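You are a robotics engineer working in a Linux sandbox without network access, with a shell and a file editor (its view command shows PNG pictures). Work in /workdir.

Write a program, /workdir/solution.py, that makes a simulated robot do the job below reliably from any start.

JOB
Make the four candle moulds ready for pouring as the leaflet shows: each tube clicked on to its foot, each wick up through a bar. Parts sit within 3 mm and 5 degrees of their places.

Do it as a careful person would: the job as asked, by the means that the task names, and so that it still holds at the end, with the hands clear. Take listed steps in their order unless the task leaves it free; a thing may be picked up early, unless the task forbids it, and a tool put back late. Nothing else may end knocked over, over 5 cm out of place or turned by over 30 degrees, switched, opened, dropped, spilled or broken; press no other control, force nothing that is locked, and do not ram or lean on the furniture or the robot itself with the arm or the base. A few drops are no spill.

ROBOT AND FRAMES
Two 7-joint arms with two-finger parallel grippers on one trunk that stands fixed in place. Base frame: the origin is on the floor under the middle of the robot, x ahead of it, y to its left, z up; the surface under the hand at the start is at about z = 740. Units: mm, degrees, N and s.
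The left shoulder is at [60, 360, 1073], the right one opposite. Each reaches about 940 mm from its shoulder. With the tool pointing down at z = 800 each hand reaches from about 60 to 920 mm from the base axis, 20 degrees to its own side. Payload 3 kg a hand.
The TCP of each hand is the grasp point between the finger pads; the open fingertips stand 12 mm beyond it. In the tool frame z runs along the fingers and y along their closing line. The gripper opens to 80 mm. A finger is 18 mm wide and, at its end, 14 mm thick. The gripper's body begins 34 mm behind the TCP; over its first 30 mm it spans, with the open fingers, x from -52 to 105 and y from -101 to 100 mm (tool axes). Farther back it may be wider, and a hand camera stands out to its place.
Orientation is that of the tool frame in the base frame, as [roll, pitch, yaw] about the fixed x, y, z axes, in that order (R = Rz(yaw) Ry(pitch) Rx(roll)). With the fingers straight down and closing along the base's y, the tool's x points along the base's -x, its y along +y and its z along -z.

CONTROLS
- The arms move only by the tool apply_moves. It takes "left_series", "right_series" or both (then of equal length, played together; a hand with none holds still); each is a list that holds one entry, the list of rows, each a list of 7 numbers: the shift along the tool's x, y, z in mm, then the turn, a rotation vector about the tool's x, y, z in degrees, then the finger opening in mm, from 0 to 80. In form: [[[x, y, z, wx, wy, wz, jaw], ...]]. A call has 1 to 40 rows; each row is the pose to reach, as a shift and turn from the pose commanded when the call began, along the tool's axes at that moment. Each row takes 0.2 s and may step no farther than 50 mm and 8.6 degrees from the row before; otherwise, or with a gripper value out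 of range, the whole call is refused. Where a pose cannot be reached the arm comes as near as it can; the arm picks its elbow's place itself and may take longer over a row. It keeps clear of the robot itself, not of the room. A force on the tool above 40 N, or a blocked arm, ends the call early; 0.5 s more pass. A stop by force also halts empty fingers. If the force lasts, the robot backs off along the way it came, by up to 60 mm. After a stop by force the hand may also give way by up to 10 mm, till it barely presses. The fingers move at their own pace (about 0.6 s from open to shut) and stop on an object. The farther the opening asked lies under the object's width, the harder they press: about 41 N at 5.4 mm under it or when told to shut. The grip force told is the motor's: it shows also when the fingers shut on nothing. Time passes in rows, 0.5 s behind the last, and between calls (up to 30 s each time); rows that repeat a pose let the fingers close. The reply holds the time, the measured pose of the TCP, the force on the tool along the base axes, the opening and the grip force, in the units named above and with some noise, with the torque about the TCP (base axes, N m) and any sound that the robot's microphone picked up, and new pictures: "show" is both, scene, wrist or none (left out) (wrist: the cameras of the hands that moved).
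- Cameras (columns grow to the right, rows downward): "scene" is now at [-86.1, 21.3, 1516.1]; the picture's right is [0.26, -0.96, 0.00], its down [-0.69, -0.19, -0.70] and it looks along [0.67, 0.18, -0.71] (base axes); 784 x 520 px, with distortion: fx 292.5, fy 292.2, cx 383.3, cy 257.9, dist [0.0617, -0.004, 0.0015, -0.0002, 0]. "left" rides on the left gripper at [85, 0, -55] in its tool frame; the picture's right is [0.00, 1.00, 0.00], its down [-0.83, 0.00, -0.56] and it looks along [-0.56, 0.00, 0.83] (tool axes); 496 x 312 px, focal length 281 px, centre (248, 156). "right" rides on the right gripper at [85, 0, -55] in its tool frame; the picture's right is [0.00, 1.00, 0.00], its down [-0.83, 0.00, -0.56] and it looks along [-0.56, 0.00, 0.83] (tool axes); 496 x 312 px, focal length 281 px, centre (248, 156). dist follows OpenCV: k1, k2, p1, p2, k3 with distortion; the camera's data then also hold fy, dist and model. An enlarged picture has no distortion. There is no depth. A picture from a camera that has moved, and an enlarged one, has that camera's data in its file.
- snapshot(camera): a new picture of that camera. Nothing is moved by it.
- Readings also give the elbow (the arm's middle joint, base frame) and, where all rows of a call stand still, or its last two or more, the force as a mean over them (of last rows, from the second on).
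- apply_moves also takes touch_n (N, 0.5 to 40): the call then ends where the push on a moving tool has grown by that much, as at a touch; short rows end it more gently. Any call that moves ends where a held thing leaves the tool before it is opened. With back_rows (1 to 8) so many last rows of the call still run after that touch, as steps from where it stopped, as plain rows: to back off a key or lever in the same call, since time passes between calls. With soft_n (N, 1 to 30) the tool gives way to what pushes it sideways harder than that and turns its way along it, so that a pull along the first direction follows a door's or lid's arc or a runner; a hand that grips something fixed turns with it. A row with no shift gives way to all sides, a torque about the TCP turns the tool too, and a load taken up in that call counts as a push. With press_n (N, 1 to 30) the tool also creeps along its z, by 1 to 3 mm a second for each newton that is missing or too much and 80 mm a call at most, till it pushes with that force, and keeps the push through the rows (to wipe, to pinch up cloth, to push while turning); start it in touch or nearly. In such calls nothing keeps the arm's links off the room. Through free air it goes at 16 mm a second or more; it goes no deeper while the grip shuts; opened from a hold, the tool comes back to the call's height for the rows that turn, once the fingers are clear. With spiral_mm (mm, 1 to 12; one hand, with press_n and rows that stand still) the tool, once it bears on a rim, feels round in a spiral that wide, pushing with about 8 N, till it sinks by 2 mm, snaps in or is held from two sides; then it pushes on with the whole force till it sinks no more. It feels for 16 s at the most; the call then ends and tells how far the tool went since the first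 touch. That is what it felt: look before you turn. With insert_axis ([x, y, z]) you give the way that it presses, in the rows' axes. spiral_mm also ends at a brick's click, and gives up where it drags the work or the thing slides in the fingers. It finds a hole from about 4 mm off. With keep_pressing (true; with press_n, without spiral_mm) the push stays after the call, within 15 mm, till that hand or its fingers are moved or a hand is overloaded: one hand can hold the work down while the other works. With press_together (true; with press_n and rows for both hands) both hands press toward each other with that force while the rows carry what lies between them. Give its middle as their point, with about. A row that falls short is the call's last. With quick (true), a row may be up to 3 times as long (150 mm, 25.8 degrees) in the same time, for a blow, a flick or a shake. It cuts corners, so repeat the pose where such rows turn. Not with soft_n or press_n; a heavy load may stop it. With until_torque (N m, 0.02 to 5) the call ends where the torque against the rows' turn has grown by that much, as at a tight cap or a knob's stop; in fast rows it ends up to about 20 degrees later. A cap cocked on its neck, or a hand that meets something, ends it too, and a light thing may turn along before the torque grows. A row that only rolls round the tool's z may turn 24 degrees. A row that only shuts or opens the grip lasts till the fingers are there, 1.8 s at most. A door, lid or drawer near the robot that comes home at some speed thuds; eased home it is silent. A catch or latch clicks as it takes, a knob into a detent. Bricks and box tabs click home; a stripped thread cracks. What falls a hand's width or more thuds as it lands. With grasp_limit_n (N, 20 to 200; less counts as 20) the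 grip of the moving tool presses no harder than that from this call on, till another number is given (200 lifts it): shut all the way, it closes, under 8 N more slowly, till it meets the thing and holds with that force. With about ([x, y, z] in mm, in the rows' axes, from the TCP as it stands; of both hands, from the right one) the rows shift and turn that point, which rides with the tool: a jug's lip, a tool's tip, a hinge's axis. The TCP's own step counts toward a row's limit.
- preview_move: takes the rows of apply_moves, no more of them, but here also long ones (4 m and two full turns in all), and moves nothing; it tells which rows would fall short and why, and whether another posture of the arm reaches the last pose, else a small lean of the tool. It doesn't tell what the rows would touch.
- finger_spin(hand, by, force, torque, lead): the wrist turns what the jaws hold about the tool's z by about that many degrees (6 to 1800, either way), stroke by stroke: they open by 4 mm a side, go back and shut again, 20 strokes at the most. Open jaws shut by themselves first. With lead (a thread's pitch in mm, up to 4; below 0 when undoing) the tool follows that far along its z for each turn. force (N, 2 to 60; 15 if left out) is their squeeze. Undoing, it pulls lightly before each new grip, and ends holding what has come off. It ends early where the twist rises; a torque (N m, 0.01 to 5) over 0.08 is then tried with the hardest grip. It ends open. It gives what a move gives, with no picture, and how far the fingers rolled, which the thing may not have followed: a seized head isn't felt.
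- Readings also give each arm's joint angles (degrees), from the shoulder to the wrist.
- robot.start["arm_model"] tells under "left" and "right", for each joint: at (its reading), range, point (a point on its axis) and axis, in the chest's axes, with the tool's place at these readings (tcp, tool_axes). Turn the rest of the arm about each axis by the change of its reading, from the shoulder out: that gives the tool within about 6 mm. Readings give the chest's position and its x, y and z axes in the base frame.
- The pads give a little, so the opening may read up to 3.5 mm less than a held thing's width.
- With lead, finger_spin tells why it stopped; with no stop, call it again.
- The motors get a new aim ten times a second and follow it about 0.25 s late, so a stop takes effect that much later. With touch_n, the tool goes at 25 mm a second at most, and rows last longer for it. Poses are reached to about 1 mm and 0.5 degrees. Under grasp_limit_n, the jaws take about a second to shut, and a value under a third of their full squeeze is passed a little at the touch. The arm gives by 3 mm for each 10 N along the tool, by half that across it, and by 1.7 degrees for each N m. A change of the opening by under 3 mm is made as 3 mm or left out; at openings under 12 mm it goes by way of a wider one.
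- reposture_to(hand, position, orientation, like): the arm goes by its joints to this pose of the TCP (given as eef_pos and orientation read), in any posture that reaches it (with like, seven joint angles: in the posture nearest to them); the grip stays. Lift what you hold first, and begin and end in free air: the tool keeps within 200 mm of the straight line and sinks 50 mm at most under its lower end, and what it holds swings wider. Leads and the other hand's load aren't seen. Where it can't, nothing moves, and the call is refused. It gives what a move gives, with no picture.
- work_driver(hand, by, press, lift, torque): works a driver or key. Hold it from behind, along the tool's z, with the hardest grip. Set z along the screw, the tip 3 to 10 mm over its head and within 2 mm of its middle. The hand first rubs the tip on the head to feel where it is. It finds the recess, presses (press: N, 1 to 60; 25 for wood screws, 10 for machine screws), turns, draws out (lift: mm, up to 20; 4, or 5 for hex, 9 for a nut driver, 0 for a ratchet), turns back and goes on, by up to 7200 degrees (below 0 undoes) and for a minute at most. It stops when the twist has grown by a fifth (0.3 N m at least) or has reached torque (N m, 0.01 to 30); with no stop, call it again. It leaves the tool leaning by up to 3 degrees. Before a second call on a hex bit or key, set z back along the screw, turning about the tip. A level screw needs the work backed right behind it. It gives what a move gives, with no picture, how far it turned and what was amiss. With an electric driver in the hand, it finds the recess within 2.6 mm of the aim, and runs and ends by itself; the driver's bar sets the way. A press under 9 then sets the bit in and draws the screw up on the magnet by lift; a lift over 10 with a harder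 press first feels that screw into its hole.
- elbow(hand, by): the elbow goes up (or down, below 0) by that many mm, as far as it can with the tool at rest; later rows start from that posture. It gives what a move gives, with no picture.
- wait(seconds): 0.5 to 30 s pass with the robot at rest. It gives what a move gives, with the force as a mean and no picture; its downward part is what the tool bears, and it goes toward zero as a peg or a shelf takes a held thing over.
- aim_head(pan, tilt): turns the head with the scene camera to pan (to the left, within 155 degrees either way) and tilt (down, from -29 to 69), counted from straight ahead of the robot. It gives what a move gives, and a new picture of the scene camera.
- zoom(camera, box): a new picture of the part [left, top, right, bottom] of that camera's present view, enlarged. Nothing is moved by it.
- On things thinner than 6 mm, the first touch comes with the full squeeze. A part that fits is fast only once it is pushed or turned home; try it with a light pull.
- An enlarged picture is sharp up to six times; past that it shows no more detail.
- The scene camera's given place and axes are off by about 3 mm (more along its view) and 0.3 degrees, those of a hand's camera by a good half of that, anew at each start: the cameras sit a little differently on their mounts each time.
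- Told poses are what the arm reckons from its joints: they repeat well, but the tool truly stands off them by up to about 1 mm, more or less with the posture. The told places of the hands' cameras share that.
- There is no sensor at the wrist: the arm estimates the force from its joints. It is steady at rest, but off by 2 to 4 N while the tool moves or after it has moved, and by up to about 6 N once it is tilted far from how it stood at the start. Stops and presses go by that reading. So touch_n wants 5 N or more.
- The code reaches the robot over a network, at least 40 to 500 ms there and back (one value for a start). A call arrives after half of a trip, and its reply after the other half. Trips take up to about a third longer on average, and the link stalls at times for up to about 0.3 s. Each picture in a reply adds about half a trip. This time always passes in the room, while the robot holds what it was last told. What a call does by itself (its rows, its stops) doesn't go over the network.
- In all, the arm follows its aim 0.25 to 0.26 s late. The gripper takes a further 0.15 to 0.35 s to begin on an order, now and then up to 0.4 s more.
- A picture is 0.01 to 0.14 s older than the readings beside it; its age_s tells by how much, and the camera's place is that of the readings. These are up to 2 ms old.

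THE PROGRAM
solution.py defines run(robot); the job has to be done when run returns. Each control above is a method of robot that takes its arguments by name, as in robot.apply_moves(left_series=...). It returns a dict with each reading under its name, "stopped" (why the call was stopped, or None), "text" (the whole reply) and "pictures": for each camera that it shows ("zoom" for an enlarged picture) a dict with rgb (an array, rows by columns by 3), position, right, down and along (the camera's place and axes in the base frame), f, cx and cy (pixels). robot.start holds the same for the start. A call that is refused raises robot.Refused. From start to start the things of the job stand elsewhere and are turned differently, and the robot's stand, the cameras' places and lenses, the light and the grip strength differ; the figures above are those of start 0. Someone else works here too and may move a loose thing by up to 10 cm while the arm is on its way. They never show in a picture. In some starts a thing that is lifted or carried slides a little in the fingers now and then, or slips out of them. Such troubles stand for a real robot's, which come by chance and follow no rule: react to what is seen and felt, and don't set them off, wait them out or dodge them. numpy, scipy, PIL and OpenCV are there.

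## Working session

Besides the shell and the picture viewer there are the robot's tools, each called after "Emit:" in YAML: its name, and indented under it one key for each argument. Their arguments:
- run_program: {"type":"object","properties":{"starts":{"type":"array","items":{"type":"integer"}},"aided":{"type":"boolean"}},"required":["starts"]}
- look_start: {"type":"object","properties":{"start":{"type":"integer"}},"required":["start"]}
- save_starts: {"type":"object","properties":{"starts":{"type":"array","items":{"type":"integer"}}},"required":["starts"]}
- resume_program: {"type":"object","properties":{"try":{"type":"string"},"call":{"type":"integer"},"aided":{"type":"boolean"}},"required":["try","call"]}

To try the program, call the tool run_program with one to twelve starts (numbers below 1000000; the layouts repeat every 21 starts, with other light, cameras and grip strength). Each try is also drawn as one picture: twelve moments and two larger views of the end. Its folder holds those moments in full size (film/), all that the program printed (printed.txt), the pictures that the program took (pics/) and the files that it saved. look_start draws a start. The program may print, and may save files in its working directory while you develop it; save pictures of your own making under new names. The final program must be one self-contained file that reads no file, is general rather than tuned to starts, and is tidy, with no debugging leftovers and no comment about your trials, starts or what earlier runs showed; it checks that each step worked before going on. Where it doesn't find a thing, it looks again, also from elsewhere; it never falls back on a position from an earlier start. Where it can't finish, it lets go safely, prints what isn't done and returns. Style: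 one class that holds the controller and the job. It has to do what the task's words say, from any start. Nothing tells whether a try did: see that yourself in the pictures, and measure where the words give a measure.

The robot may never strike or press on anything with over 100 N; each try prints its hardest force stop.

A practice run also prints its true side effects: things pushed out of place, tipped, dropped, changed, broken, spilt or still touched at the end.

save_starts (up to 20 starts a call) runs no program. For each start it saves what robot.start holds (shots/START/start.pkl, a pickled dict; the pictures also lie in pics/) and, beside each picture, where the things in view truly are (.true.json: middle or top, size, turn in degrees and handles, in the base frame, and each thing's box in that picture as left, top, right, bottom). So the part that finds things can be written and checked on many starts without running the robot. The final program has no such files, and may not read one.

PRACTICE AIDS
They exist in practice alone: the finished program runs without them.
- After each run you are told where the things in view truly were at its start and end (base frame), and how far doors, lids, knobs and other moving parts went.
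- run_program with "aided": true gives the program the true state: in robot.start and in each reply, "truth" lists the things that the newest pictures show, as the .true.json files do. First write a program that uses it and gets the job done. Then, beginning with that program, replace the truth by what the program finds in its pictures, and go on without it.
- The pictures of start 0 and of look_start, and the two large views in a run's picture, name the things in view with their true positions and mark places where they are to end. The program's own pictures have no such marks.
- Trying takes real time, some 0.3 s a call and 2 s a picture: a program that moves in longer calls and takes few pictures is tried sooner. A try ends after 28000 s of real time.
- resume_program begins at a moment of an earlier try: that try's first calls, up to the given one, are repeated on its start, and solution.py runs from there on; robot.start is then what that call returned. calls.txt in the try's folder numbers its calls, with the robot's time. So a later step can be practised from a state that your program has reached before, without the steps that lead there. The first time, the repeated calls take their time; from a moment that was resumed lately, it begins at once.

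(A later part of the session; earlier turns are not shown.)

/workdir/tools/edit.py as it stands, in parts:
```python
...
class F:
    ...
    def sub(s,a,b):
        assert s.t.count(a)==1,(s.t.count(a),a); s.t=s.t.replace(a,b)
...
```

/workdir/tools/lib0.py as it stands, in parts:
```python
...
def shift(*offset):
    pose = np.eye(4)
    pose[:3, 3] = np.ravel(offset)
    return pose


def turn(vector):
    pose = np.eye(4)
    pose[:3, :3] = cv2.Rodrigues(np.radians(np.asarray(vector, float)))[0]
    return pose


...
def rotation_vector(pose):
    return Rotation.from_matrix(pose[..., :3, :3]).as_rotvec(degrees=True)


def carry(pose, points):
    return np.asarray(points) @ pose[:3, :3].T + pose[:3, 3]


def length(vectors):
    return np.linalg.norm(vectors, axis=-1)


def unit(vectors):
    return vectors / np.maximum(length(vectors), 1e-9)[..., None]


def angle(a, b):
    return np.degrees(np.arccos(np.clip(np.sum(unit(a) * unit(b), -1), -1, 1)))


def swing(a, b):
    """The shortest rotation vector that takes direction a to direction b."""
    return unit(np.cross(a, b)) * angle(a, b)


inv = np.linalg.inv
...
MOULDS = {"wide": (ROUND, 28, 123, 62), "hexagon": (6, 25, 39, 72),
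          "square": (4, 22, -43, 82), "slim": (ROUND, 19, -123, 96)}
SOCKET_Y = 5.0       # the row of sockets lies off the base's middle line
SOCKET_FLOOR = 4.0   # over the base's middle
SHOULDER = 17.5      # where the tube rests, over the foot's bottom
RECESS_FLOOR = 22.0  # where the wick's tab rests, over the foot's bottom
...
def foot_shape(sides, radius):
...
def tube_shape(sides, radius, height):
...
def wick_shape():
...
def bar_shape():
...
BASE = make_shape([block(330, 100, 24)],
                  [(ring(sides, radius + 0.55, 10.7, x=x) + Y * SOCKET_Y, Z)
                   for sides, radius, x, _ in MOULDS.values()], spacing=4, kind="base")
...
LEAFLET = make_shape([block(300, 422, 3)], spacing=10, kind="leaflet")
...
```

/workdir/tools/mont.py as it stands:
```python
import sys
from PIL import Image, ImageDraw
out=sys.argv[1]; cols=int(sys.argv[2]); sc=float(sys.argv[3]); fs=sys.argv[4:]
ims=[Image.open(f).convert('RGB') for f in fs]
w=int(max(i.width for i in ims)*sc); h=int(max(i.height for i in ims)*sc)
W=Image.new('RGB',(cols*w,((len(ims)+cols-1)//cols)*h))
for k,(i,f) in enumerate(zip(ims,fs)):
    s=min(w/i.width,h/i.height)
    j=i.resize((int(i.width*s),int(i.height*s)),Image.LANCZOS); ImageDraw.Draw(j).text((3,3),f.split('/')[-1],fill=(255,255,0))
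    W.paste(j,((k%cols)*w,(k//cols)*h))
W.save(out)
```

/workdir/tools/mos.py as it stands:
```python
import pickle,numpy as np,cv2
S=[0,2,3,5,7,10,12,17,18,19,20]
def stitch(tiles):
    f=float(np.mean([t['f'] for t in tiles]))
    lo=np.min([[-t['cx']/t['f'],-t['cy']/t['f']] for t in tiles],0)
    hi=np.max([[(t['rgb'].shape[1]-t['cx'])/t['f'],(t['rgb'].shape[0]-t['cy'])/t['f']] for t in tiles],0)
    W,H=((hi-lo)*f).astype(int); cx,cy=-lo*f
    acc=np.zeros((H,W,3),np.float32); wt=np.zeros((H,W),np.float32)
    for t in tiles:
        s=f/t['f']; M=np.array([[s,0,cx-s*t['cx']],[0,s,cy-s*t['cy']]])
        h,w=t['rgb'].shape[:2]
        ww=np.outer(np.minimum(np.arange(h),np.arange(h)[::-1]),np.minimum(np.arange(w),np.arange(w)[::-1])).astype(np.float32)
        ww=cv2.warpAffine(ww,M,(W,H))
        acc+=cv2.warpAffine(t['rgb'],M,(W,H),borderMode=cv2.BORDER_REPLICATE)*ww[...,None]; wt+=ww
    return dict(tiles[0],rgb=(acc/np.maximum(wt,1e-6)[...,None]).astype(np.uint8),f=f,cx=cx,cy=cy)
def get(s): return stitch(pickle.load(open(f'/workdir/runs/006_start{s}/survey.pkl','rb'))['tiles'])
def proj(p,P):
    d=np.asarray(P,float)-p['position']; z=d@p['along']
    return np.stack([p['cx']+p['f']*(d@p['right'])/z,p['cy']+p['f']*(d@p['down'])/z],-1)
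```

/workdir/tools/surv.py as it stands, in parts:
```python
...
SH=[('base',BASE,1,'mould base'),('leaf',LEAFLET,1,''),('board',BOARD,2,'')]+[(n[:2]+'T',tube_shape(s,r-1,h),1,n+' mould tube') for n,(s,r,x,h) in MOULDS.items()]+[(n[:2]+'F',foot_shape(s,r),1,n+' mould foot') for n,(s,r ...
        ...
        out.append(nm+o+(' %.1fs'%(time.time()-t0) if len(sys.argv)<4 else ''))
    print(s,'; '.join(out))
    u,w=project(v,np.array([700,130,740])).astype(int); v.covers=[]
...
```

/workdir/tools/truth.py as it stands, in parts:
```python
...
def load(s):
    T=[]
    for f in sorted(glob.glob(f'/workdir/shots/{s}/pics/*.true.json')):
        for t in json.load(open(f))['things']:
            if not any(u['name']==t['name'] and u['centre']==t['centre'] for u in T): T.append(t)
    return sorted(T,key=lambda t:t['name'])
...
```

```bash
cd /workdir && cat tools/dims5.py tools/dbg.py tools/edit.py tools/truth.py && python -c "
import pickle
s=pickle.load(open('shots/0/start.pkl','rb'))
print({k:v for k,v in s.items() if k not in ('pictures','text','truth')})
"; ls runs | tail -15
```

```text
import sys; sys.path.insert(0,'/workdir/tools')
import lib0 as M, pickle
from lib0 import *
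from dbg import *
from mos import S
def fingers(a,b,c,d,zb,xe):
    lines=[((8.8,a,-4),(8.8,a,7)),((8.8,b,-4),(8.8,b,7)),((8.8,41,c),(8.8,53,c)),((7,d,zb),(-7,d,zb)),((xe,41,zb),(xe,47,zb))]
    e=[r for p,q in lines for s in (1,-1) for r in edge_samples(np.multiply(p,(1,s,1)),np.multiply(q,(1,s,1)),X,X,.5)]
    return Record(edges=np.array(e),hulls=[])
G=[];raw=[]
for s in S:
    d=pickle.load(open(f'/workdir/runs/006_start{s}/survey.pkl','rb'))
    for h in('left','right'):
        g=[]
        for jaw,rd,z in d[h][:2]:
            tool=shift(rd[h+'_eef_pos']); tool[:3,:3]=Rotation.from_euler('xyz',rd[h+'_orientation'],degrees=True).as_matrix()
            v=make_view(z); v.camera=inv(tool)@v.camera; v.faint=.04; g.append(v); raw.append(z['rgb'])
        G.append(g)
print(np.mean([v.camera for g in G for v in g],0).round(4), np.std([v.camera for g in G for v in g],0).round(4))
p=[49.6,54.5,9.5,48.2,-5.8,-8.8]; doubt=[2,2,2,.05,.05,.05]; sh=fingers(*p)
ray=unit(np.array([-76,0,57]))
poses=[max((fit(sh,slide(sh,[shift(ray*k)],v,4,.3)[0][1],g,doubt,np.eye(4),(.8,.4,.2,.1)) for k in(-2,0,2) for v in g),key=lambda r:r[0])[1] for g in G]
for stp in (.15,.07):
        if i==4: continue
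        best=[]
        for d in (-2,-1,0,1,2):
            q=list(p); q[i]+=d*stp; sh=fingers(*q)
            r=[fit(sh,po,g,doubt,np.eye(4),(.2,.1)) for po,g in zip(poses,G)]
            best.append((np.mean([x[0] for x in r]),q,[x[1] for x in r],r))
        sc,p,poses,r=max(best,key=lambda b:b[0])
print(sc,np.round(p,2),np.round([x[0] for x in r],2))
T=np.array([np.r_[po[:3,3],rotation_vector(po)] for po in poses]); print(T.mean(0).round(2),T.std(0).round(2))
C=T[:,:3]@G[0][0].camera[:3,:3]; print('cam axes',C.mean(0).round(2),C.std(0).round(2),np.abs(C).max(0).round(2))
sh=fingers(*p)
grid([draw(M,raw[2*k+j],G[k][j],[(sh,poses[k])],.9) for k in (0,1,4,5) for j in (0,1)],4)
import json,numpy as np,cv2
from PIL import Image
def loadpic(p):
    d=json.load(open(p.replace('.png','.json'))); d={k:(np.array(v) if isinstance(v,list) else v) for k,v in d.items()}
    d['rgb']=np.array(Image.open(p).convert('RGB')); return d
def draw(M,rgb,view,items,sc=2):
    im=cv2.resize(rgb,None,fx=sc,fy=sc,interpolation=cv2.INTER_CUBIC)
    for k,(sh,pose) in enumerate(items):
        px=M.seen_edges(sh,pose,view)[1]
        for p in px: cv2.circle(im,tuple(np.round(((p+.5)*sc-.5)*16).astype(int)),14,[(255,0,0),(0,0,255),(255,0,255)][k%3],-1,cv2.LINE_AA,4)
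    return im
def grid(ims,cols,out='/workdir/pics/m.png'):
    h=max(i.shape[0] for i in ims); w=max(i.shape[1] for i in ims)
    W=np.zeros((h*((len(ims)+cols-1)//cols),w*cols,3),np.uint8)
    for k,i in enumerate(ims): W[k//cols*h:k//cols*h+i.shape[0],k%cols*w:k%cols*w+i.shape[1]]=i
    Image.fromarray(W).save(out)
import re
class F:
    def __init__(s,n): s.p='/workdir/src/'+n+'.py'; s.t=open(s.p).read()
    def __enter__(s): return s
    def __exit__(s,*a):
        if a[0] is None: open(s.p,'w').write(s.t)
    def sub(s,a,b):
        assert s.t.count(a)==1,(s.t.count(a),a); s.t=s.t.replace(a,b)
    def fn(s,name,new):
        m=re.search(r'^def '+name+r'\(.*?(?=^\S|\Z)'.replace(r'.*?',r'.*?:\n.*?'),s.t,re.S|re.M)
        s.t=s.t[:m.start()]+(new.strip('\n')+'\n\n\n' if new else '')+s.t[m.end():]
    def meth(s,name,new):
        m=re.search(r'^    def '+name+r'\(.*?(?=^    def |^    # --|^    @|^\S|\Z)',s.t,re.S|re.M)
        s.t=s.t[:m.start()]+(new.strip('\n')+'\n\n' if new else '')+s.t[m.end():]
import json,glob,pickle,sys
def load(s):
    T=[]
    for f in sorted(glob.glob(f'/workdir/shots/{s}/pics/*.true.json')):
        for t in json.load(open(f))['things']:
            if not any(u['name']==t['name'] and u['centre']==t['centre'] for u in T): T.append(t)
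    return sorted(T,key=lambda t:t['name'])
if __name__=='__main__':
    for s in map(int,sys.argv[1:]):
        d=pickle.load(open(f'/workdir/shots/{s}/start.pkl','rb'))
        print('== start',s,d['left_eef_pos'],d['right_eef_pos'],d['chest position'],d['head pan, tilt'])
        for t in load(s):
            print('  ',t['name'],[int(v) for v in t['centre']],[int(v) for v in t['size']],int(t['yaw']),t['tilt'],[int(v) for v in t['foot_top_z']],{k:v for k,v in t.items() if k not in('name','centre','size','yaw','tilt','foot_top_z','box')} or '')
{'stopped': None, 't': 0.0, 'left_eef_pos': [641.1, 175.7, 1085.9], 'left_orientation': [-180.0, 0.0, -180.0], 'left_force': [0.0, 0.0, 0.0], 'left_ft_torque': [0.0, 0.0, 0.0], 'left_finger_gap': 80.0, 'left_gripper_force': 0.0, 'left_joint angles': [12.8, 10.1, 5.1, 103.3, -1.0, 66.6, 18.3], 'left_elbow': [191.1, 322.9, 1370.0], 'right_eef_pos': [513.7, -292.1, 1052.0], 'right_orientation': [180.0, 0.0, -179.9], 'right_force': [0.0, 0.0, 0.0], 'right_ft_torque': [0.0, 0.0, 0.0], 'right_finger_gap': 80.0, 'right_gripper_force': 0.0, 'right_joint angles': [3.6, -14.0, 4.7, 137.0, 1.3, 57.0, 7.4], 'right_elbow': [63.1, -353.0, 1399.9], 'chest position': [0.2, -0.0, 1072.8], 'chest axes': [[1.0, 0.0004, 0.0], [-0.0004, 1.0, 0.0], [0.0, 0.0, 1.0]], 'head pan, tilt': [15.3, 45.6], 'arm_model': {'left': {'at': [12.85, 10.14, 5.12, 103.27, -0.98, 66.62, 18.29], 'range': [[-164.0, 164.0], [-99.0, 99.0], [-164.0, 164.0], [6.0, 174.0], [-164.0, 164.0], [-33.0, 179.0], [-209.0, 119.0]], 'point': [[60.0, 360.0, 0.0], [60.0, 360.0, 0.0], [114.2, 347.6, 311.1], [191.5, 322.5, 296.6], [557.7, 203.0, 220.0], [557.7, 203.0, 220.0], [641.3, 175.4, 113.0]], 'axis': [[0.0, 0.0, -1.0], [0.2224, 0.975, 0.0], [-0.1716, 0.0391, -0.9844], [0.3071, 0.9515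, -0.0157], [-0.8717, 0.2879, 0.3967], [0.3136, 0.9496, 0.0], [-0.0002, 0.0001, 1.0]], 'slides': [False, False, False, False, False, False, False], 'tcp': [641.3, 175.4, 13.0], 'tool_axes': [[-1.0, -0.0002, -0.0002], [-0.0002, 1.0, -0.0001], [0.0002, -0.0001, -1.0]]}, 'right': {'at': [3.65, -14.01, 4.67, 137.04, 1.35, 56.95, 7.4], 'range': [[-164.0, 164.0], [-99.0, 99.0], [-164.0, 164.0], [6.0, 174.0], [-164.0, 164.0], [-33.0, 179.0], [-209.0, 119.0]], 'point': [[60.0, -360.0, 0.0], [60.0, -360.0, 0.0], [-16.4, -364.9, 306.6], [62.8, -353.1, 326.5], [426.3, -303.7, 186.2], [426.3, -303.7, 186.2], [513.5, -292.3, 79.1]], 'axis': [[0.0, 0.0, 1.0], [-0.0637, 0.998, 0.0], [-0.2417, -0.0154, 0.9702], [-0.1422, 0.9896, -0.0197], [0.831, 0.1086, -0.5455], [-0.1295, 0.9916, 0.0], [-0.0002, 0.0, -1.0]], 'slides': [False, False, False, False, False, False, False], 'tcp': [513.5, -292.3, -20.9], 'tool_axes': [[-1.0, -0.0007, 0.0002], [-0.0007, 1.0, 0.0], [-0.0002, 0.0, -1.0]]}}}
003_start1
004_start1
005_start1
006_start0
006_start10
006_start12
006_start17
006_start18
006_start19
006_start2
006_start20
006_start3
006_start5
006_start7
```

View /workdir/start0/pics/000_scene.png

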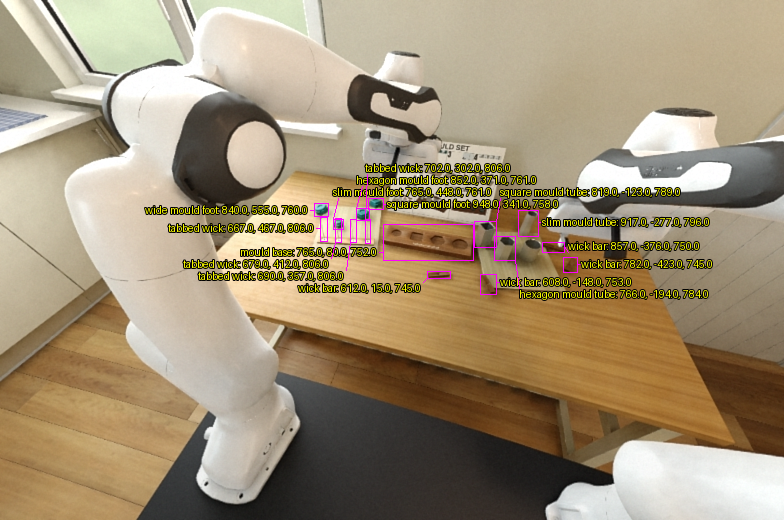

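```bash
cd /workdir && ls runs/004_start1/pics runs/005_start1/pics runs/00[123]*/pics | head -80; ls pics; python tools/truth.py 0 1 7
```

```text
runs/003_start1/pics:
000_left.json
000_left.png
000_right.json
000_right.png
000_scene.json
000_scene.png
002_scene.json
002_scene.png
003_zoom.json
003_zoom.png
004_zoom.json
004_zoom.png
005_zoom.json
005_zoom.png
006_zoom.json
006_zoom.png
007_zoom.json
007_zoom.png
008_zoom.json
008_zoom.png
009_zoom.json
009_zoom.png

runs/004_start1/pics:
000_left.json
000_left.png
000_right.json
000_right.png
000_scene.json
000_scene.png
002_left.json
002_left.png
003_zoom.json
003_zoom.png
004_zoom.json
004_zoom.png
006_left.json
006_left.png
007_zoom.json
007_zoom.png
010_left.json
010_left.png
011_zoom.json
011_zoom.png
012_zoom.json
012_zoom.png
014_left.json
014_left.png
015_zoom.json
015_zoom.png
016_zoom.json
016_zoom.png
017_zoom.json
017_zoom.png
020_left.json
020_left.png
021_zoom.json
021_zoom.png
023_left.json
023_left.png
024_zoom.json
024_zoom.png
025_zoom.json
025_zoom.png
029_right.json
029_right.png
030_zoom.json
030_zoom.png
032_right.json
032_right.png
033_zoom.json
033_zoom.png
036_right.json
036_right.png
037_zoom.json
037_zoom.png
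041_right.json
041_right.png
042_zoom.json
all_scene.png
m.png
m2.png
== start 0 [641.1, 175.7, 1085.9] [513.7, -292.1, 1052.0] [0.2, -0.0, 1072.8] [15.3, 45.6]
   hexagon mould foot [852, 371, 761] [58, 50, 27] 10 0 [748, 775] 
   hexagon mould tube [766, -194, 784] [56, 48, 72] -78 0 [748, 820] 
   mould base [765, 80, 752] [330, 100, 24] -90 0 [740, 764] 
   slim mould foot [765, 448, 761] [38, 38, 27] -78 0 [748, 775] 
   slim mould tube [917, -277, 796] [36, 36, 96] -1 0 [748, 844] 
   square mould foot [948, 341, 758] [44, 44, 27] -122 9 [740, 777] 
   square mould tube [819, -123, 789] [42, 42, 82] 122 0 [748, 830] 
   tabbed wick [667, 467, 806] [20, 20, 110] -78 0 [751, 861] 
   tabbed wick [679, 412, 806] [20, 20, 110] -78 0 [751, 861] 
   tabbed wick [690, 357, 806] [20, 20, 110] -78 0 [751, 861] 
   tabbed wick [702, 302, 806] [20, 20, 110] -78 0 [751, 861] 
   wick bar [857, -376, 750] [74, 18, 10] -94 7 [740, 759] 
   wick bar [608, -148, 753] [74, 18, 10] -153 0 [748, 758] 
   wick bar [612, 15, 745] [74, 18, 10] 111 0 [740, 750] 
   wick bar [782, -423, 745] [74, 18, 10] -27 0 [740, 750] 
   wide mould foot [840, 555, 760] [56, 56, 27] -12 14 [738, 782] 
== start 1 [504.1, 240.0, 1069.6] [604.1, -186.7, 1080.8] [-0.1, -0.0, 1072.9] [14.0, 47.5]
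   hexagon mould foot [801, 432, 761] [58, 50, 27] -152 0 [748, 775] 
   hexagon mould tube [698, -81, 784] [56, 48, 72] 107 0 [748, 820] 
   mould base [715, 180, 752] [330, 100, 24] -90 0 [740, 764] 
   slim mould foot [712, 538, 761] [38, 38, 27] -55 0 [748, 775] 
   slim mould tube [870, -307, 758] [36, 36, 96] -173 90 [733, 783] 
   square mould foot [826, 640, 761] [44, 44, 27] 148 0 [748, 775] 
   square mould tube [803, -75, 789] [42, 42, 82] -78 0 [748, 830] 
   tabbed wick [617, 567, 806] [20, 20, 110] -78 0 [751, 861] 
   tabbed wick [629, 512, 806] [20, 20, 110] -78 0 [751, 861] 
   tabbed wick [640, 457, 806] [20, 20, 110] -78 0 [751, 861] 
   tabbed wick [652, 402, 806] [20, 20, 110] -78 0 [751, 861] 
   wick bar [621, 109, 745] [74, 18, 10] 120 0 [740, 750] 
   wick bar [713, -275, 751] [74, 18, 10] -142 15 [740, 762] 
   wick bar [540, 126, 745] [74, 18, 10] -59 0 [740, 750] 
   wick bar [526, -168, 745] [74, 18, 10] -24 0 [740, 750] 
   wide mould foot [537, 596, 759] [56, 56, 27] 89 14 [738, 780] 
== start 7 [560.6, 199.7, 1009.3] [643.9, -191.7, 1025.3] [0.0, -0.0, 1072.8] [3.3, 44.1]
   hexagon mould foot [795, 389, 761] [58, 50, 27] -91 0 [748, 775] 
   hexagon mould tube [745, -110, 784] [56, 48, 72] -100 0 [748, 820] 
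   mould base [765, 130, 752] [330, 100, 24] -90 0 [740, 764] 
   slim mould foot [802, 519, 761] [38, 38, 27] -87 0 [748, 775] 
   slim mould tube [949, -330, 758] [36, 36, 96] -147 90 [733, 783] 
   square mould foot [914, 429, 761] [44, 44, 27] 111 0 [748, 775] 
   square mould tube [823, -82, 789] [42, 42, 82] -35 0 [748, 830] 
   tabbed wick [667, 517, 806] [20, 20, 110] -78 0 [751, 861] 
   tabbed wick [679, 462, 806] [20, 20, 110] -78 0 [751, 861] 
   tabbed wick [690, 407, 806] [20, 20, 110] -78 0 [751, 861] 
   tabbed wick [702, 352, 806] [20, 20, 110] -78 0 [751, 861] 
   wick bar [585, 254, 745] [74, 18, 10] -144 0 [740, 750] 
   wick bar [622, 119, 745] [74, 18, 10] 44 0 [740, 750] 
   wick bar [648, -27, 745] [74, 18, 10] -100 0 [740, 750] 
   wick bar [665, -320, 753] [74, 18, 10] 142 0 [748, 758] 
   wide mould foot [891, 596, 760] [56, 56, 27] -23 14 [737, 782] 
```

```bash
cd /workdir && python tools/mont.py pics/m.png 3 0.85 runs/004_start1/pics/{003,007,011,015,021,024,030,033,037}_zoom.png
```

```text
(no output)
```

View /workdir/pics/m.png

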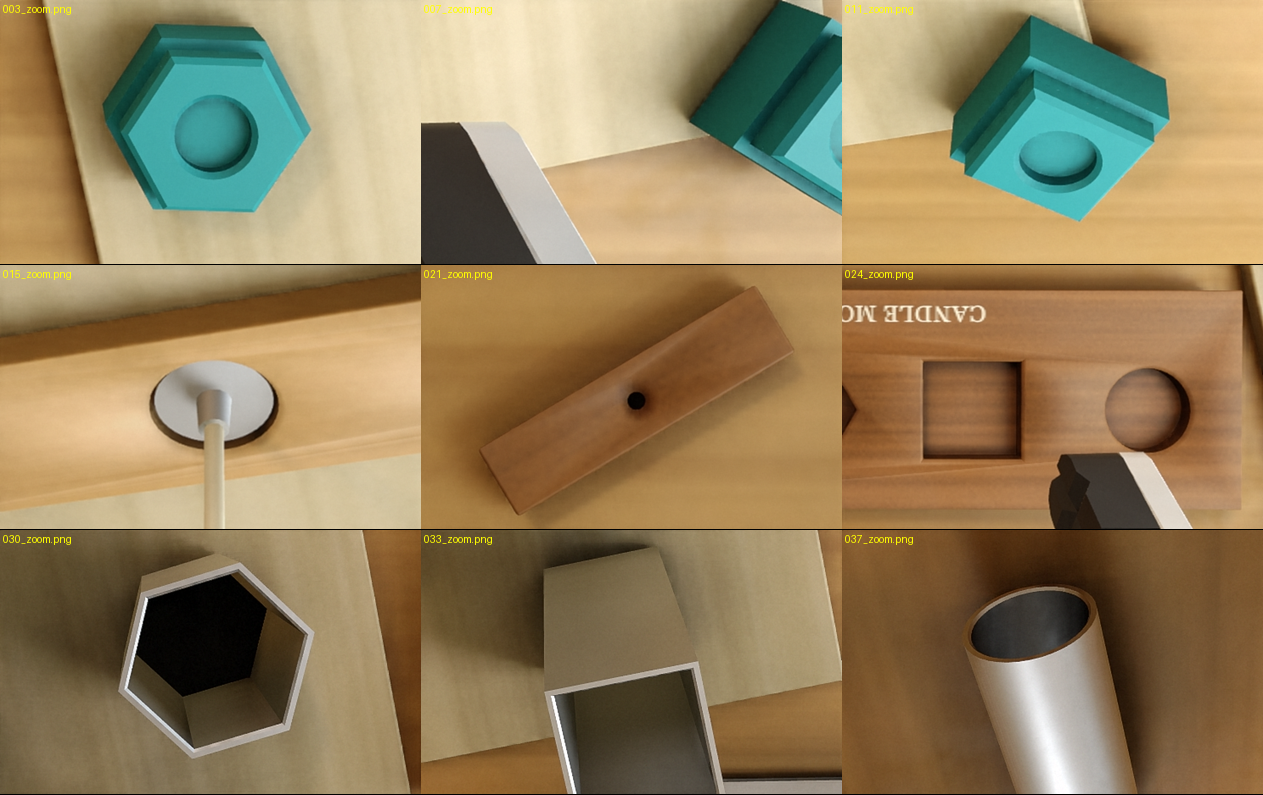

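```bash
cd /workdir && cat > src/d_plan.py <<'EOF'

# ---------------------------------------------------------------------------- planning

DOWN = turn(Y * 180)
FINGER_BOXES = 3  # the first rows of hand_boxes


def make_arm(start, name):
    """An arm's joints in the base frame, and what the program keeps track of for it."""
    model = {key: np.array(value, float) for key, value in start["arm_model"][name].items()}
    chest, tool = shift(start["chest position"]), shift(model["tcp"])
    chest[:3, :3], tool[:3, :3] = np.transpose(start["chest axes"]), model["tool_axes"].T
    return Record(name=name, side=1 if name == "left" else -1, at=model["at"],
                  limits=model["range"].T, points=carry(chest, model["point"]),
                  axes=model["axis"] @ chest[:3, :3].T, home=chest @ tool,
                  opening=80.0, load=None, lens=np.eye(4))


def coordinates(arm, tools):
    """Rows of place, lean and roll of tool poses, and each pose's bearing from the shoulder.

    The roll is counted so that a straight line between two rows keeps to the wrist's range.
    """
    lean = swing(-Z, tools[:, :3, 2])
    across = Rotation.from_rotvec(-lean, degrees=True).apply(tools[:, :3, 1])
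    wrist = tools[:, :3, 3] - 207 * tools[:, :3, 2] - arm.points[0]
    bearing = np.degrees(np.arctan2(wrist[:, 1], wrist[:, 0]))
    lowest = bearing - 45 * arm.side - 180
    roll = (np.degrees(np.arctan2(-across[:, 0], across[:, 1])) - lowest) % 360 + lowest
    return np.column_stack([tools[:, :3, 3], lean, roll]), bearing


def poses_along(stations, step=45.0):
    """Tool poses through rows of coordinates, in steps that the arm accepts."""
    poses = []
    for a, b in zip(stations, stations[1:]):
        count = np.ceil(max(length((b - a)[:3]) / step, (length((b - a)[3:6]) + abs(b - a)[6]) / 8))
        poses += [shift(row[:3]) @ turn(row[3:6]) @ turn(Z * row[6]) @ DOWN
                  for row in np.linspace(a, b, int(count) + 1)[1:]]
    return poses


def linkage(arm, joints):
    """Points on the joints' axes, those axes and the tool's pose, for rows of joint angles."""
    frame, step = np.eye(4), np.tile(np.eye(4), (len(joints), 1, 1))
    points, axes = [], []
    for change, point, axis in zip((joints - arm.at).T, arm.points, arm.axes):
        step[:, :3, :3] = Rotation.from_rotvec(np.outer(change, axis), degrees=True).as_matrix()
        step[:, :3, 3] = point - step[:, :3, :3] @ point
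        frame = frame @ step
        points.append(frame[:, :3, :3] @ point + frame[:, :3, 3])
        axes.append(frame[:, :3, :3] @ axis)
    return np.stack(points, 1), np.stack(axes, 1), frame @ arm.home


def postures(arm, tools):
    """How awkward each tool pose is (inf if out of reach), and balls round wrist and forearm."""
    strain, balls = np.full(len(tools), np.inf), np.zeros((len(tools), 4, 3))
    rows, bearing = coordinates(arm, tools)
    roll, lean = arm.side * (rows[:, 6] - bearing), length(rows[:, 3:6])
    near = (lean < 85) & (np.abs(roll + 45) < 170) & (
        length(rows[:, :3] - 207 * tools[:, :3, 2] - arm.points[0]) < 805)
    if not near.any():
        return strain, balls
    goals, joints = tools[near], np.tile([0.0, 30, 0, 95, 0, 55, 0], (near.sum(), 1))
    joints[:, 0], joints[:, 6] = -arm.side * bearing[near], roll[near]
    for _ in range(14):
        points, axes, tool = linkage(arm, joints)
        error = np.hstack([np.degrees(goals[:, :3, 3] - tool[:, :3, 3]) / 300,
                           rotation_vector(goals @ inv(tool))])
        rates = np.dstack([np.cross(axes, tool[:, None, :3, 3] - points) / 300, axes])
        step = (rates @ np.linalg.solve(rates.transpose(0, 2, 1) @ rates + 0.002 * np.eye(6),
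                                        error[..., None]))[..., 0]
        joints += step / np.maximum(1, length(step) / 30)[:, None]
    slack = np.minimum(joints - arm.limits[0], arm.limits[1] - joints).min(1)
    spare = 719 - length(points[:, 4] - arm.points[0])
    cost = ((lean[near] / 45) ** 2 + (joints[:, 6] / 250) ** 2 + np.maximum(1 - slack / 30, 0) * 3
            + np.maximum(1 - spare / 40, 0) * 2 + np.maximum(1 - joints[:, 5] / 15, 0))
    strain[near] = np.where((length(error) < 0.2) & (slack > 8) & (spare > 10), cost, np.inf)
    forearm, cheek = 130 * unit(points[:, 3] - points[:, 4]), 65 * axes[:, 5]
    balls[near] = points[:, 4:5] + np.stack([cheek, -cheek, forearm + cheek, forearm - cheek], 1)
    return strain, balls


def hand_boxes(opening):
    """Lowest and highest corners of boxes round one half of the hand, in the tool's axes."""
    y = opening / 2
    return np.array([[(-9, y, 3), (9, y + 15, 12)], [(-10, y, -9), (10, y + 20, 3)],
                     [(-11, y, -34), (11, y + 27, -9)], [(-21, 0, -58), (21, 103, -34)],
                     [(-32, 0, -105), (32, 103, -58)], [(-53, 0, -85), (-20, 18, -44)],
                     [(73, 0, -84), (110, 15, -47)], [(20, 0, -115), (100, 12, -75)],
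                     [(-50, 0, -290), (50, 50, -105)]])


def lowest_point(tool, opening, load):
    """The height down to which the hand and its load (points in the tool's axes) reach."""
    return min(box_floors(tool, hand_boxes(opening), Z).min(), carry(tool, load)[:, 2].min())


def box_floors(tool, boxes, up):
    """How far each of the hand's boxes, or its mirror image, reaches against a direction."""
    x, y, z = up @ tool[:3, :3]
    return (boxes * (x, -abs(y), z)).min(1).sum(1) + up @ tool[:3, 3]


def clearance(tool, opening, balls, room):
    """The gap between the arm and the room; the fingertips alone may come close from above."""
    boxes = hand_boxes(opening)
    floors = box_floors(tool, boxes, Z)
    tips = floors[:FINGER_BOXES].min() - 0.5
    if tips < room.table:
        return 0.0
    points = room.points[room.points[:, 2] > min(tips, floors[FINGER_BOXES:].min() - 25)]
    local = (points - tool[:3, 3]) @ tool[:3, :3]
    local[:, 1] = np.abs(local[:, 1])
    near = np.all((local > (-78, -1, -300)) & (local < (135, 128, 37)), 1)
    outside = np.maximum(boxes[:, 0] - local[near, None], local[near, None] - boxes[:, 1])
    gaps = length(np.maximum(outside, 0))
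    gaps[points[near, 2] < tips, :FINGER_BOXES] = np.inf
    high = points[points[:, 2] > balls[:, 2].min() - 95]
    return min(gaps.min(initial=25), floors[FINGER_BOXES:].min() - room.table,
               box_floors(tool, boxes, room.wall[:3]).min() - room.wall[3],
               length(high[:, None] - balls).min(initial=95) - 70,
               balls[:, 2].min() - 70 - room.table)


def best_holds(arm, shape, pose, room):
    """For each grip of a shape at this pose: the lowest cost, and the tool pose that has it."""
    tools = pose @ np.array(shape.twins) @ np.array([g.tool for g in shape.grips])[:, None]
    strain, balls = postures(arm, tools.reshape(-1, 4, 4))
    strain, balls = strain.reshape(tools.shape[:2]), balls.reshape(*tools.shape[:2], -1, 3)
    costs, chosen = np.full(len(tools), np.inf), tools[:, 0].copy()
    for i, hold in enumerate(shape.grips):
        for k in np.argsort(strain[i]):
            tool, gap, cost = tools[i, k], np.inf, strain[i, k]
            for way in (0 * Z, -25 * tool[:3, 2], 25 * Z, -55 * tool[:3, 2], 55 * Z,
                        -90 * tool[:3, 2], 110 * Z):
                if cost < costs[i]:
                    gap = min(gap, clearance(shift(way) @ tool, hold.opening, balls[i, k] + way,
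                                             room))
                    cost = strain[i, k] + max(14 / gap - 1, 0) if gap > 2 else np.inf
            if cost < costs[i]:
                costs[i], chosen[i] = cost, tool
    return costs, chosen


def route(arm, start, goal, load, room):
    """Tool poses that lead to the goal, straight if it is near, else over everything loose."""
    a, b = coordinates(arm, np.array([start, goal]))[0]
    hang = max(pose[2, 3] - lowest_point(pose, arm.opening, load)
               for pose in [start] + poses_along([a, b]))
    ways = [[a, b]] if length((b - a)[:3]) < 110 and length((b - a)[3:]) < 35 else []
    for pull, extra in product((0, 90, 200), (0, 60, 130)):
        tops = [np.r_[end[:2], max(end[2], room.top + 25 + hang + extra), end[3:]] for end in (a, b)]
        inner = [top + np.r_[pull * unit(arm.points[0, :2] - top[:2]), np.zeros(5)] for top in tops]
        ways.append([a, tops[0], *inner, tops[1], b])
    best = 1.0, None
    for stations in ways:
        poses = [start] + poses_along(stations)
        strain, balls = postures(arm, np.array(poses))
        gaps = [clearance(pose, arm.opening, ball, room) if np.isfinite(cost) else 1.5
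                for pose, ball, cost in zip(poses, balls, strain)]
        if min(gaps[1:], default=25) >= max(2, min(18, 0.8 * gaps[0], 0.8 * gaps[-1])):
            return poses[1:]
        best = max(best, (min(gaps[1:]), poses[1:]), key=lambda pair: pair[0])
    return best[1]
EOF
python - <<'EOF'
import sys; sys.path.insert(0,'/workdir/tools')
from edit import F
with F('a_head') as f:
    f.sub("return unit(np.cross(a, b)) * angle(a, b)","return unit(np.cross(a, b)) * angle(a, b)[..., None]")
with F('b_parts') as f:
    f.sub("return Record(tool=tool, width=width, cost=cost)","return Record(tool=tool, width=width, opening=min(width + 12, 80), cost=cost)")
EOF
cat > tools/build.sh <<'EOF'
cd /workdir
cat src/a_head.py src/b_parts.py src/c_vision.py src/d_plan.py > tools/lib0.py
[ -f src/e_job.py ] && cat src/e_job.py >> tools/lib0.py
if [ -f src/e_job.py ]; then
 if [ "$1" = final ]; then cp tools/lib0.py solution.py; else cat tools/lib0.py src/z_dev.py > solution.py; fi
fi
python -m pyflakes tools/lib0.py 2>/dev/null
EOF
bash tools/build.sh
cat > tools/plantest.py <<'EOF'
import os; os.environ['OMP_NUM_THREADS']='1'
import sys; sys.path.insert(0,'/workdir/tools')
import pickle,time
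from lib0 import *
from truth import load
FT={n:foot_shape(s,r) for n,(s,r,x,h) in MOULDS.items()}; TB={n:tube_shape(s,r-1,h) for n,(s,r,x,h) in MOULDS.items()}; W=wick_shape(); B=bar_shape()
for s in map(int,sys.argv[1:]):
    t0=time.time()
    st=pickle.load(open(f'/workdir/shots/{s}/start.pkl','rb')); arms=[make_arm(st,h) for h in('left','right')]
    th=[]
    for t in load(s):
        n=t['name'].split(); sh=BASE if n[-1]=='base' else FT[n[0]] if n[-1]=='foot' else TB[n[0]] if n[-1]=='tube' else W if n[-1]=='wick' else B
        th.append(Record(shape=sh,pose=shift(t['centre'])@turn(Z*t['yaw'])@turn(X*90*(t['tilt']>80)),done=False))
    base=[t for t in th if t.shape is BASE][0].pose
    th.append(Record(shape=LEAFLET,pose=shift(max(715,base[0,3])+130+77,base[1,3],740)@turn(Z*3)@LEAFLET.rests[0][0],done=True))
    out=[]
    for kind in 'FWTB':
        for n,(sd,r,x,h) in MOULDS.items():
            sh={'F':FT[n],'T':TB[n],'W':W,'B':B}[kind]
            z=SOCKET_FLOOR+{'F':13.5,'W':RECESS_FLOOR+55,'T':SHOULDER+h/2,'B':SHOULDER+h+5}[kind]
            goal=base@shift(x,SOCKET_Y,z)
            c=[t for t in th if t.shape is sh and not t.done]
            if not c: c=[Record(shape=sh,pose=shift(500,-400,740)@sh.rests[0][0],done=False)]; th+=c
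            t=c[0]
            pts=np.vstack([carry(o.pose,o.shape.cloud) for o in th if o is not t])
            room=Record(points=pts,table=740,wall=np.array([-1,0,0,-1200.]),top=890)
            best=(np.inf,)
            for a in arms:
                c1,p1=best_holds(a,sh,t.pose,room); c2,p2=best_holds(a,sh,goal,room)
                gc=np.array([g.cost for g in sh.grips]); tot=c1+c2+gc; i=tot.argmin(); a.m=((c1+gc).min(),(c2+gc).min())
                if tot[i]<best[0]: best=(tot[i],a.name[0],angle(p1[i][:3,2],-Z),angle(p2[i][:3,2],-Z))
            out.append(kind+n[:2]+('%.1f%s%.0f'%(best[0],best[1],best[3]) if best[0]<5 else '[%.0f|%.1f,%.1f]'%(best[0],min(a.m[0] for a in arms),min(a.m[1] for a in arms))))
            t.pose=goal; t.done=True
    print(s,' '.join(out),'%.0fs'%(time.time()-t0),flush=True)
EOF
(python tools/plantest.py 0 1 2 3 > /tmp/a.txt &  python tools/plantest.py 9 12 18 20 > /tmp/b.txt; wait); cat /tmp/a.txt /tmp/b.txt
```

```text
0 Fwi0.4l20 Fhe0.3l10 Fsq[inf|inf,0.1] Fsl0.1l10 Wwi0.5l20 Whe0.1l10 Wsq0.0l0 Wsl0.0l0 Twi3.0r40 The[inf|0.0,inf] Tsq4.8r40 Tsl[7|0.9,0.6] Bwi[inf|3.2,0.9] Bhe0.9l10 Bsq0.1l0 Bsl[inf|0.0,0.1] 5s
1 Fwi0.0l0 Fhe0.1l0 Fsq1.0l20 Fsl0.4l0 Wwi0.0l0 Whe0.0l0 Wsq0.0l0 Wsl0.0l0 Twi2.5r40 The[inf|0.0,inf] Tsq[8|0.1,4.4] Tsl[inf|inf,0.6] Bwi3.0r30 Bhe2.1r20 Bsq0.2l0 Bsl0.2l0 5s
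2 Fwi0.4l20 Fhe0.2l10 Fsq0.2l10 Fsl0.0l0 Wwi0.0l0 Whe0.0l0 Wsq0.0l0 Wsl0.0l0 Twi2.5r40 The[inf|0.0,inf] Tsq[8|0.1,4.8] Tsl[inf|0.4,0.6] Bwi1.6r10 Bhe0.8l20 Bsq0.1l0 Bsl[inf|0.0,0.2] 5s
3 Fwi[inf|inf,0.0] Fhe0.5l20 Fsq0.1l0 Fsl0.9l20 Wwi0.0l0 Whe0.0l0 Wsq0.0l0 Wsl0.0l0 Twi3.1r40 The[inf|0.0,inf] Tsq3.4r40 Tsl2.1l20 Bwi1.1r10 Bhe0.8l20 Bsq0.2l0 Bsl[inf|0.3,0.1] 7s
9 Fwi0.0l0 Fhe0.1l0 Fsq0.6l10 Fsl0.4l0 Wwi0.0l0 Whe0.0l0 Wsq0.0l0 Wsl0.0l0 Twi2.4r40 The[inf|0.0,inf] Tsq4.8r40 Tsl[6|0.0,0.6] Bwi1.3l10 Bhe0.8l20 Bsq2.6r20 Bsl0.1l0 6s
12 Fwi0.0l0 Fhe0.2l10 Fsq2.5l20 Fsl0.1l10 Wwi0.0l0 Whe0.0l0 Wsq0.0l0 Wsl0.0l0 Twi2.4r40 The[inf|0.0,inf] Tsq4.1r40 Tsl[6|0.0,0.6] Bwi[inf|3.0,0.9] Bhe0.8l10 Bsq2.4r20 Bsl[inf|0.0,0.1] 5s
18 Fwi0.6l20 Fhe0.0l0 Fsq0.3l0 Fsl0.2l0 Wwi0.0l0 Whe0.0l0 Wsq0.0l0 Wsl0.0l0 Twi2.2r40 The[inf|0.0,inf] Tsq3.3r40 Tsl2.4r30 Bwi1.1r10 Bhe2.0r20 Bsq0.0l0 Bsl0.1l0 6s
20 Fwi0.0l0 Fhe0.1l0 Fsq1.0l20 Fsl0.0l0 Wwi0.0l0 Whe0.0l0 Wsq0.0l0 Wsl0.0l0 Twi[5|0.0,1.3] The[inf|0.0,inf] Tsq4.3l40 Tsl4.6r60 Bwi[inf|0.0,0.8] Bhe0.9l10 Bsq0.2r0 Bsl2.0r10 6s
```

```bash
cd /workdir && python - <<'EOF'
import sys; sys.path.insert(0,'tools')
from truth import load
import numpy as np
for s in range(21):
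    o=[]
    for t in load(s):
        c=np.array(t['centre']); sh=np.array([60,360*np.sign(c[1])]); d=np.hypot(*(c[:2]-sh)); b=np.degrees(np.arctan2(*(c[:2]-sh)[::-1]))
        if d>835 or (t['tilt']>80): o.append('%s %s d%.0f b%.0f yaw%.0f t%.0f'%(t['name'].replace('mould ',''),c[:2].astype(int).tolist(),d,b,t['yaw'],t['tilt']))
    if o: print(s,'; '.join(o))
EOF
cat > tools/surv2.py <<'EOF'
exec(open('/workdir/tools/surv.py').read().replace("    print(s,'; '.join(out))","    pickle.dump([([n for n,sh,_,_ in SH if sh is a][0],p) for a,p in items],open(f'/workdir/shots/fit{s}.pkl','wb'))"))
EOF
export OMP_NUM_THREADS=1; (python tools/surv2.py 2 3 5 10 12 & python tools/surv2.py 17 18 19; wait); python tools/surv2.py 0 7 20
```

```text
0 slim tube [917, -277] d861 b6 yaw-1 t0; square foot [948, 341] d888 b-1 yaw-122 t9
1 slim tube [870, -307] d812 b4 yaw-173 t90
3 wide foot [913, 600] d886 b16 yaw102 t0
4 slim tube [557, 22] d601 b-34 yaw-168 t90
7 slim tube [949, -330] d890 b2 yaw-147 t90; square foot [914, 429] d857 b5 yaw111 t0; wide foot [891, 596] d864 b16 yaw-23 t14
8 slim tube [709, -340] d649 b2 yaw-166 t90
11 slim tube [523, -345] d463 b2 yaw-73 t90
15 slim tube [872, -148] d839 b15 yaw143 t0; square foot [896, 511] d850 b10 yaw-103 t0; square tube [853, -25] d861 b23 yaw-78 t0; wide foot [881, 688] d884 b22 yaw49 t0
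16 square foot [935, 446] d879 b6 yaw134 t0
17 slim tube [661, -250] d611 b10 yaw13 t90
19 wick bar [880, -181] d839 b12 yaw-50 t15
20 slim tube [930, -244] d878 b8 yaw-111 t90
```

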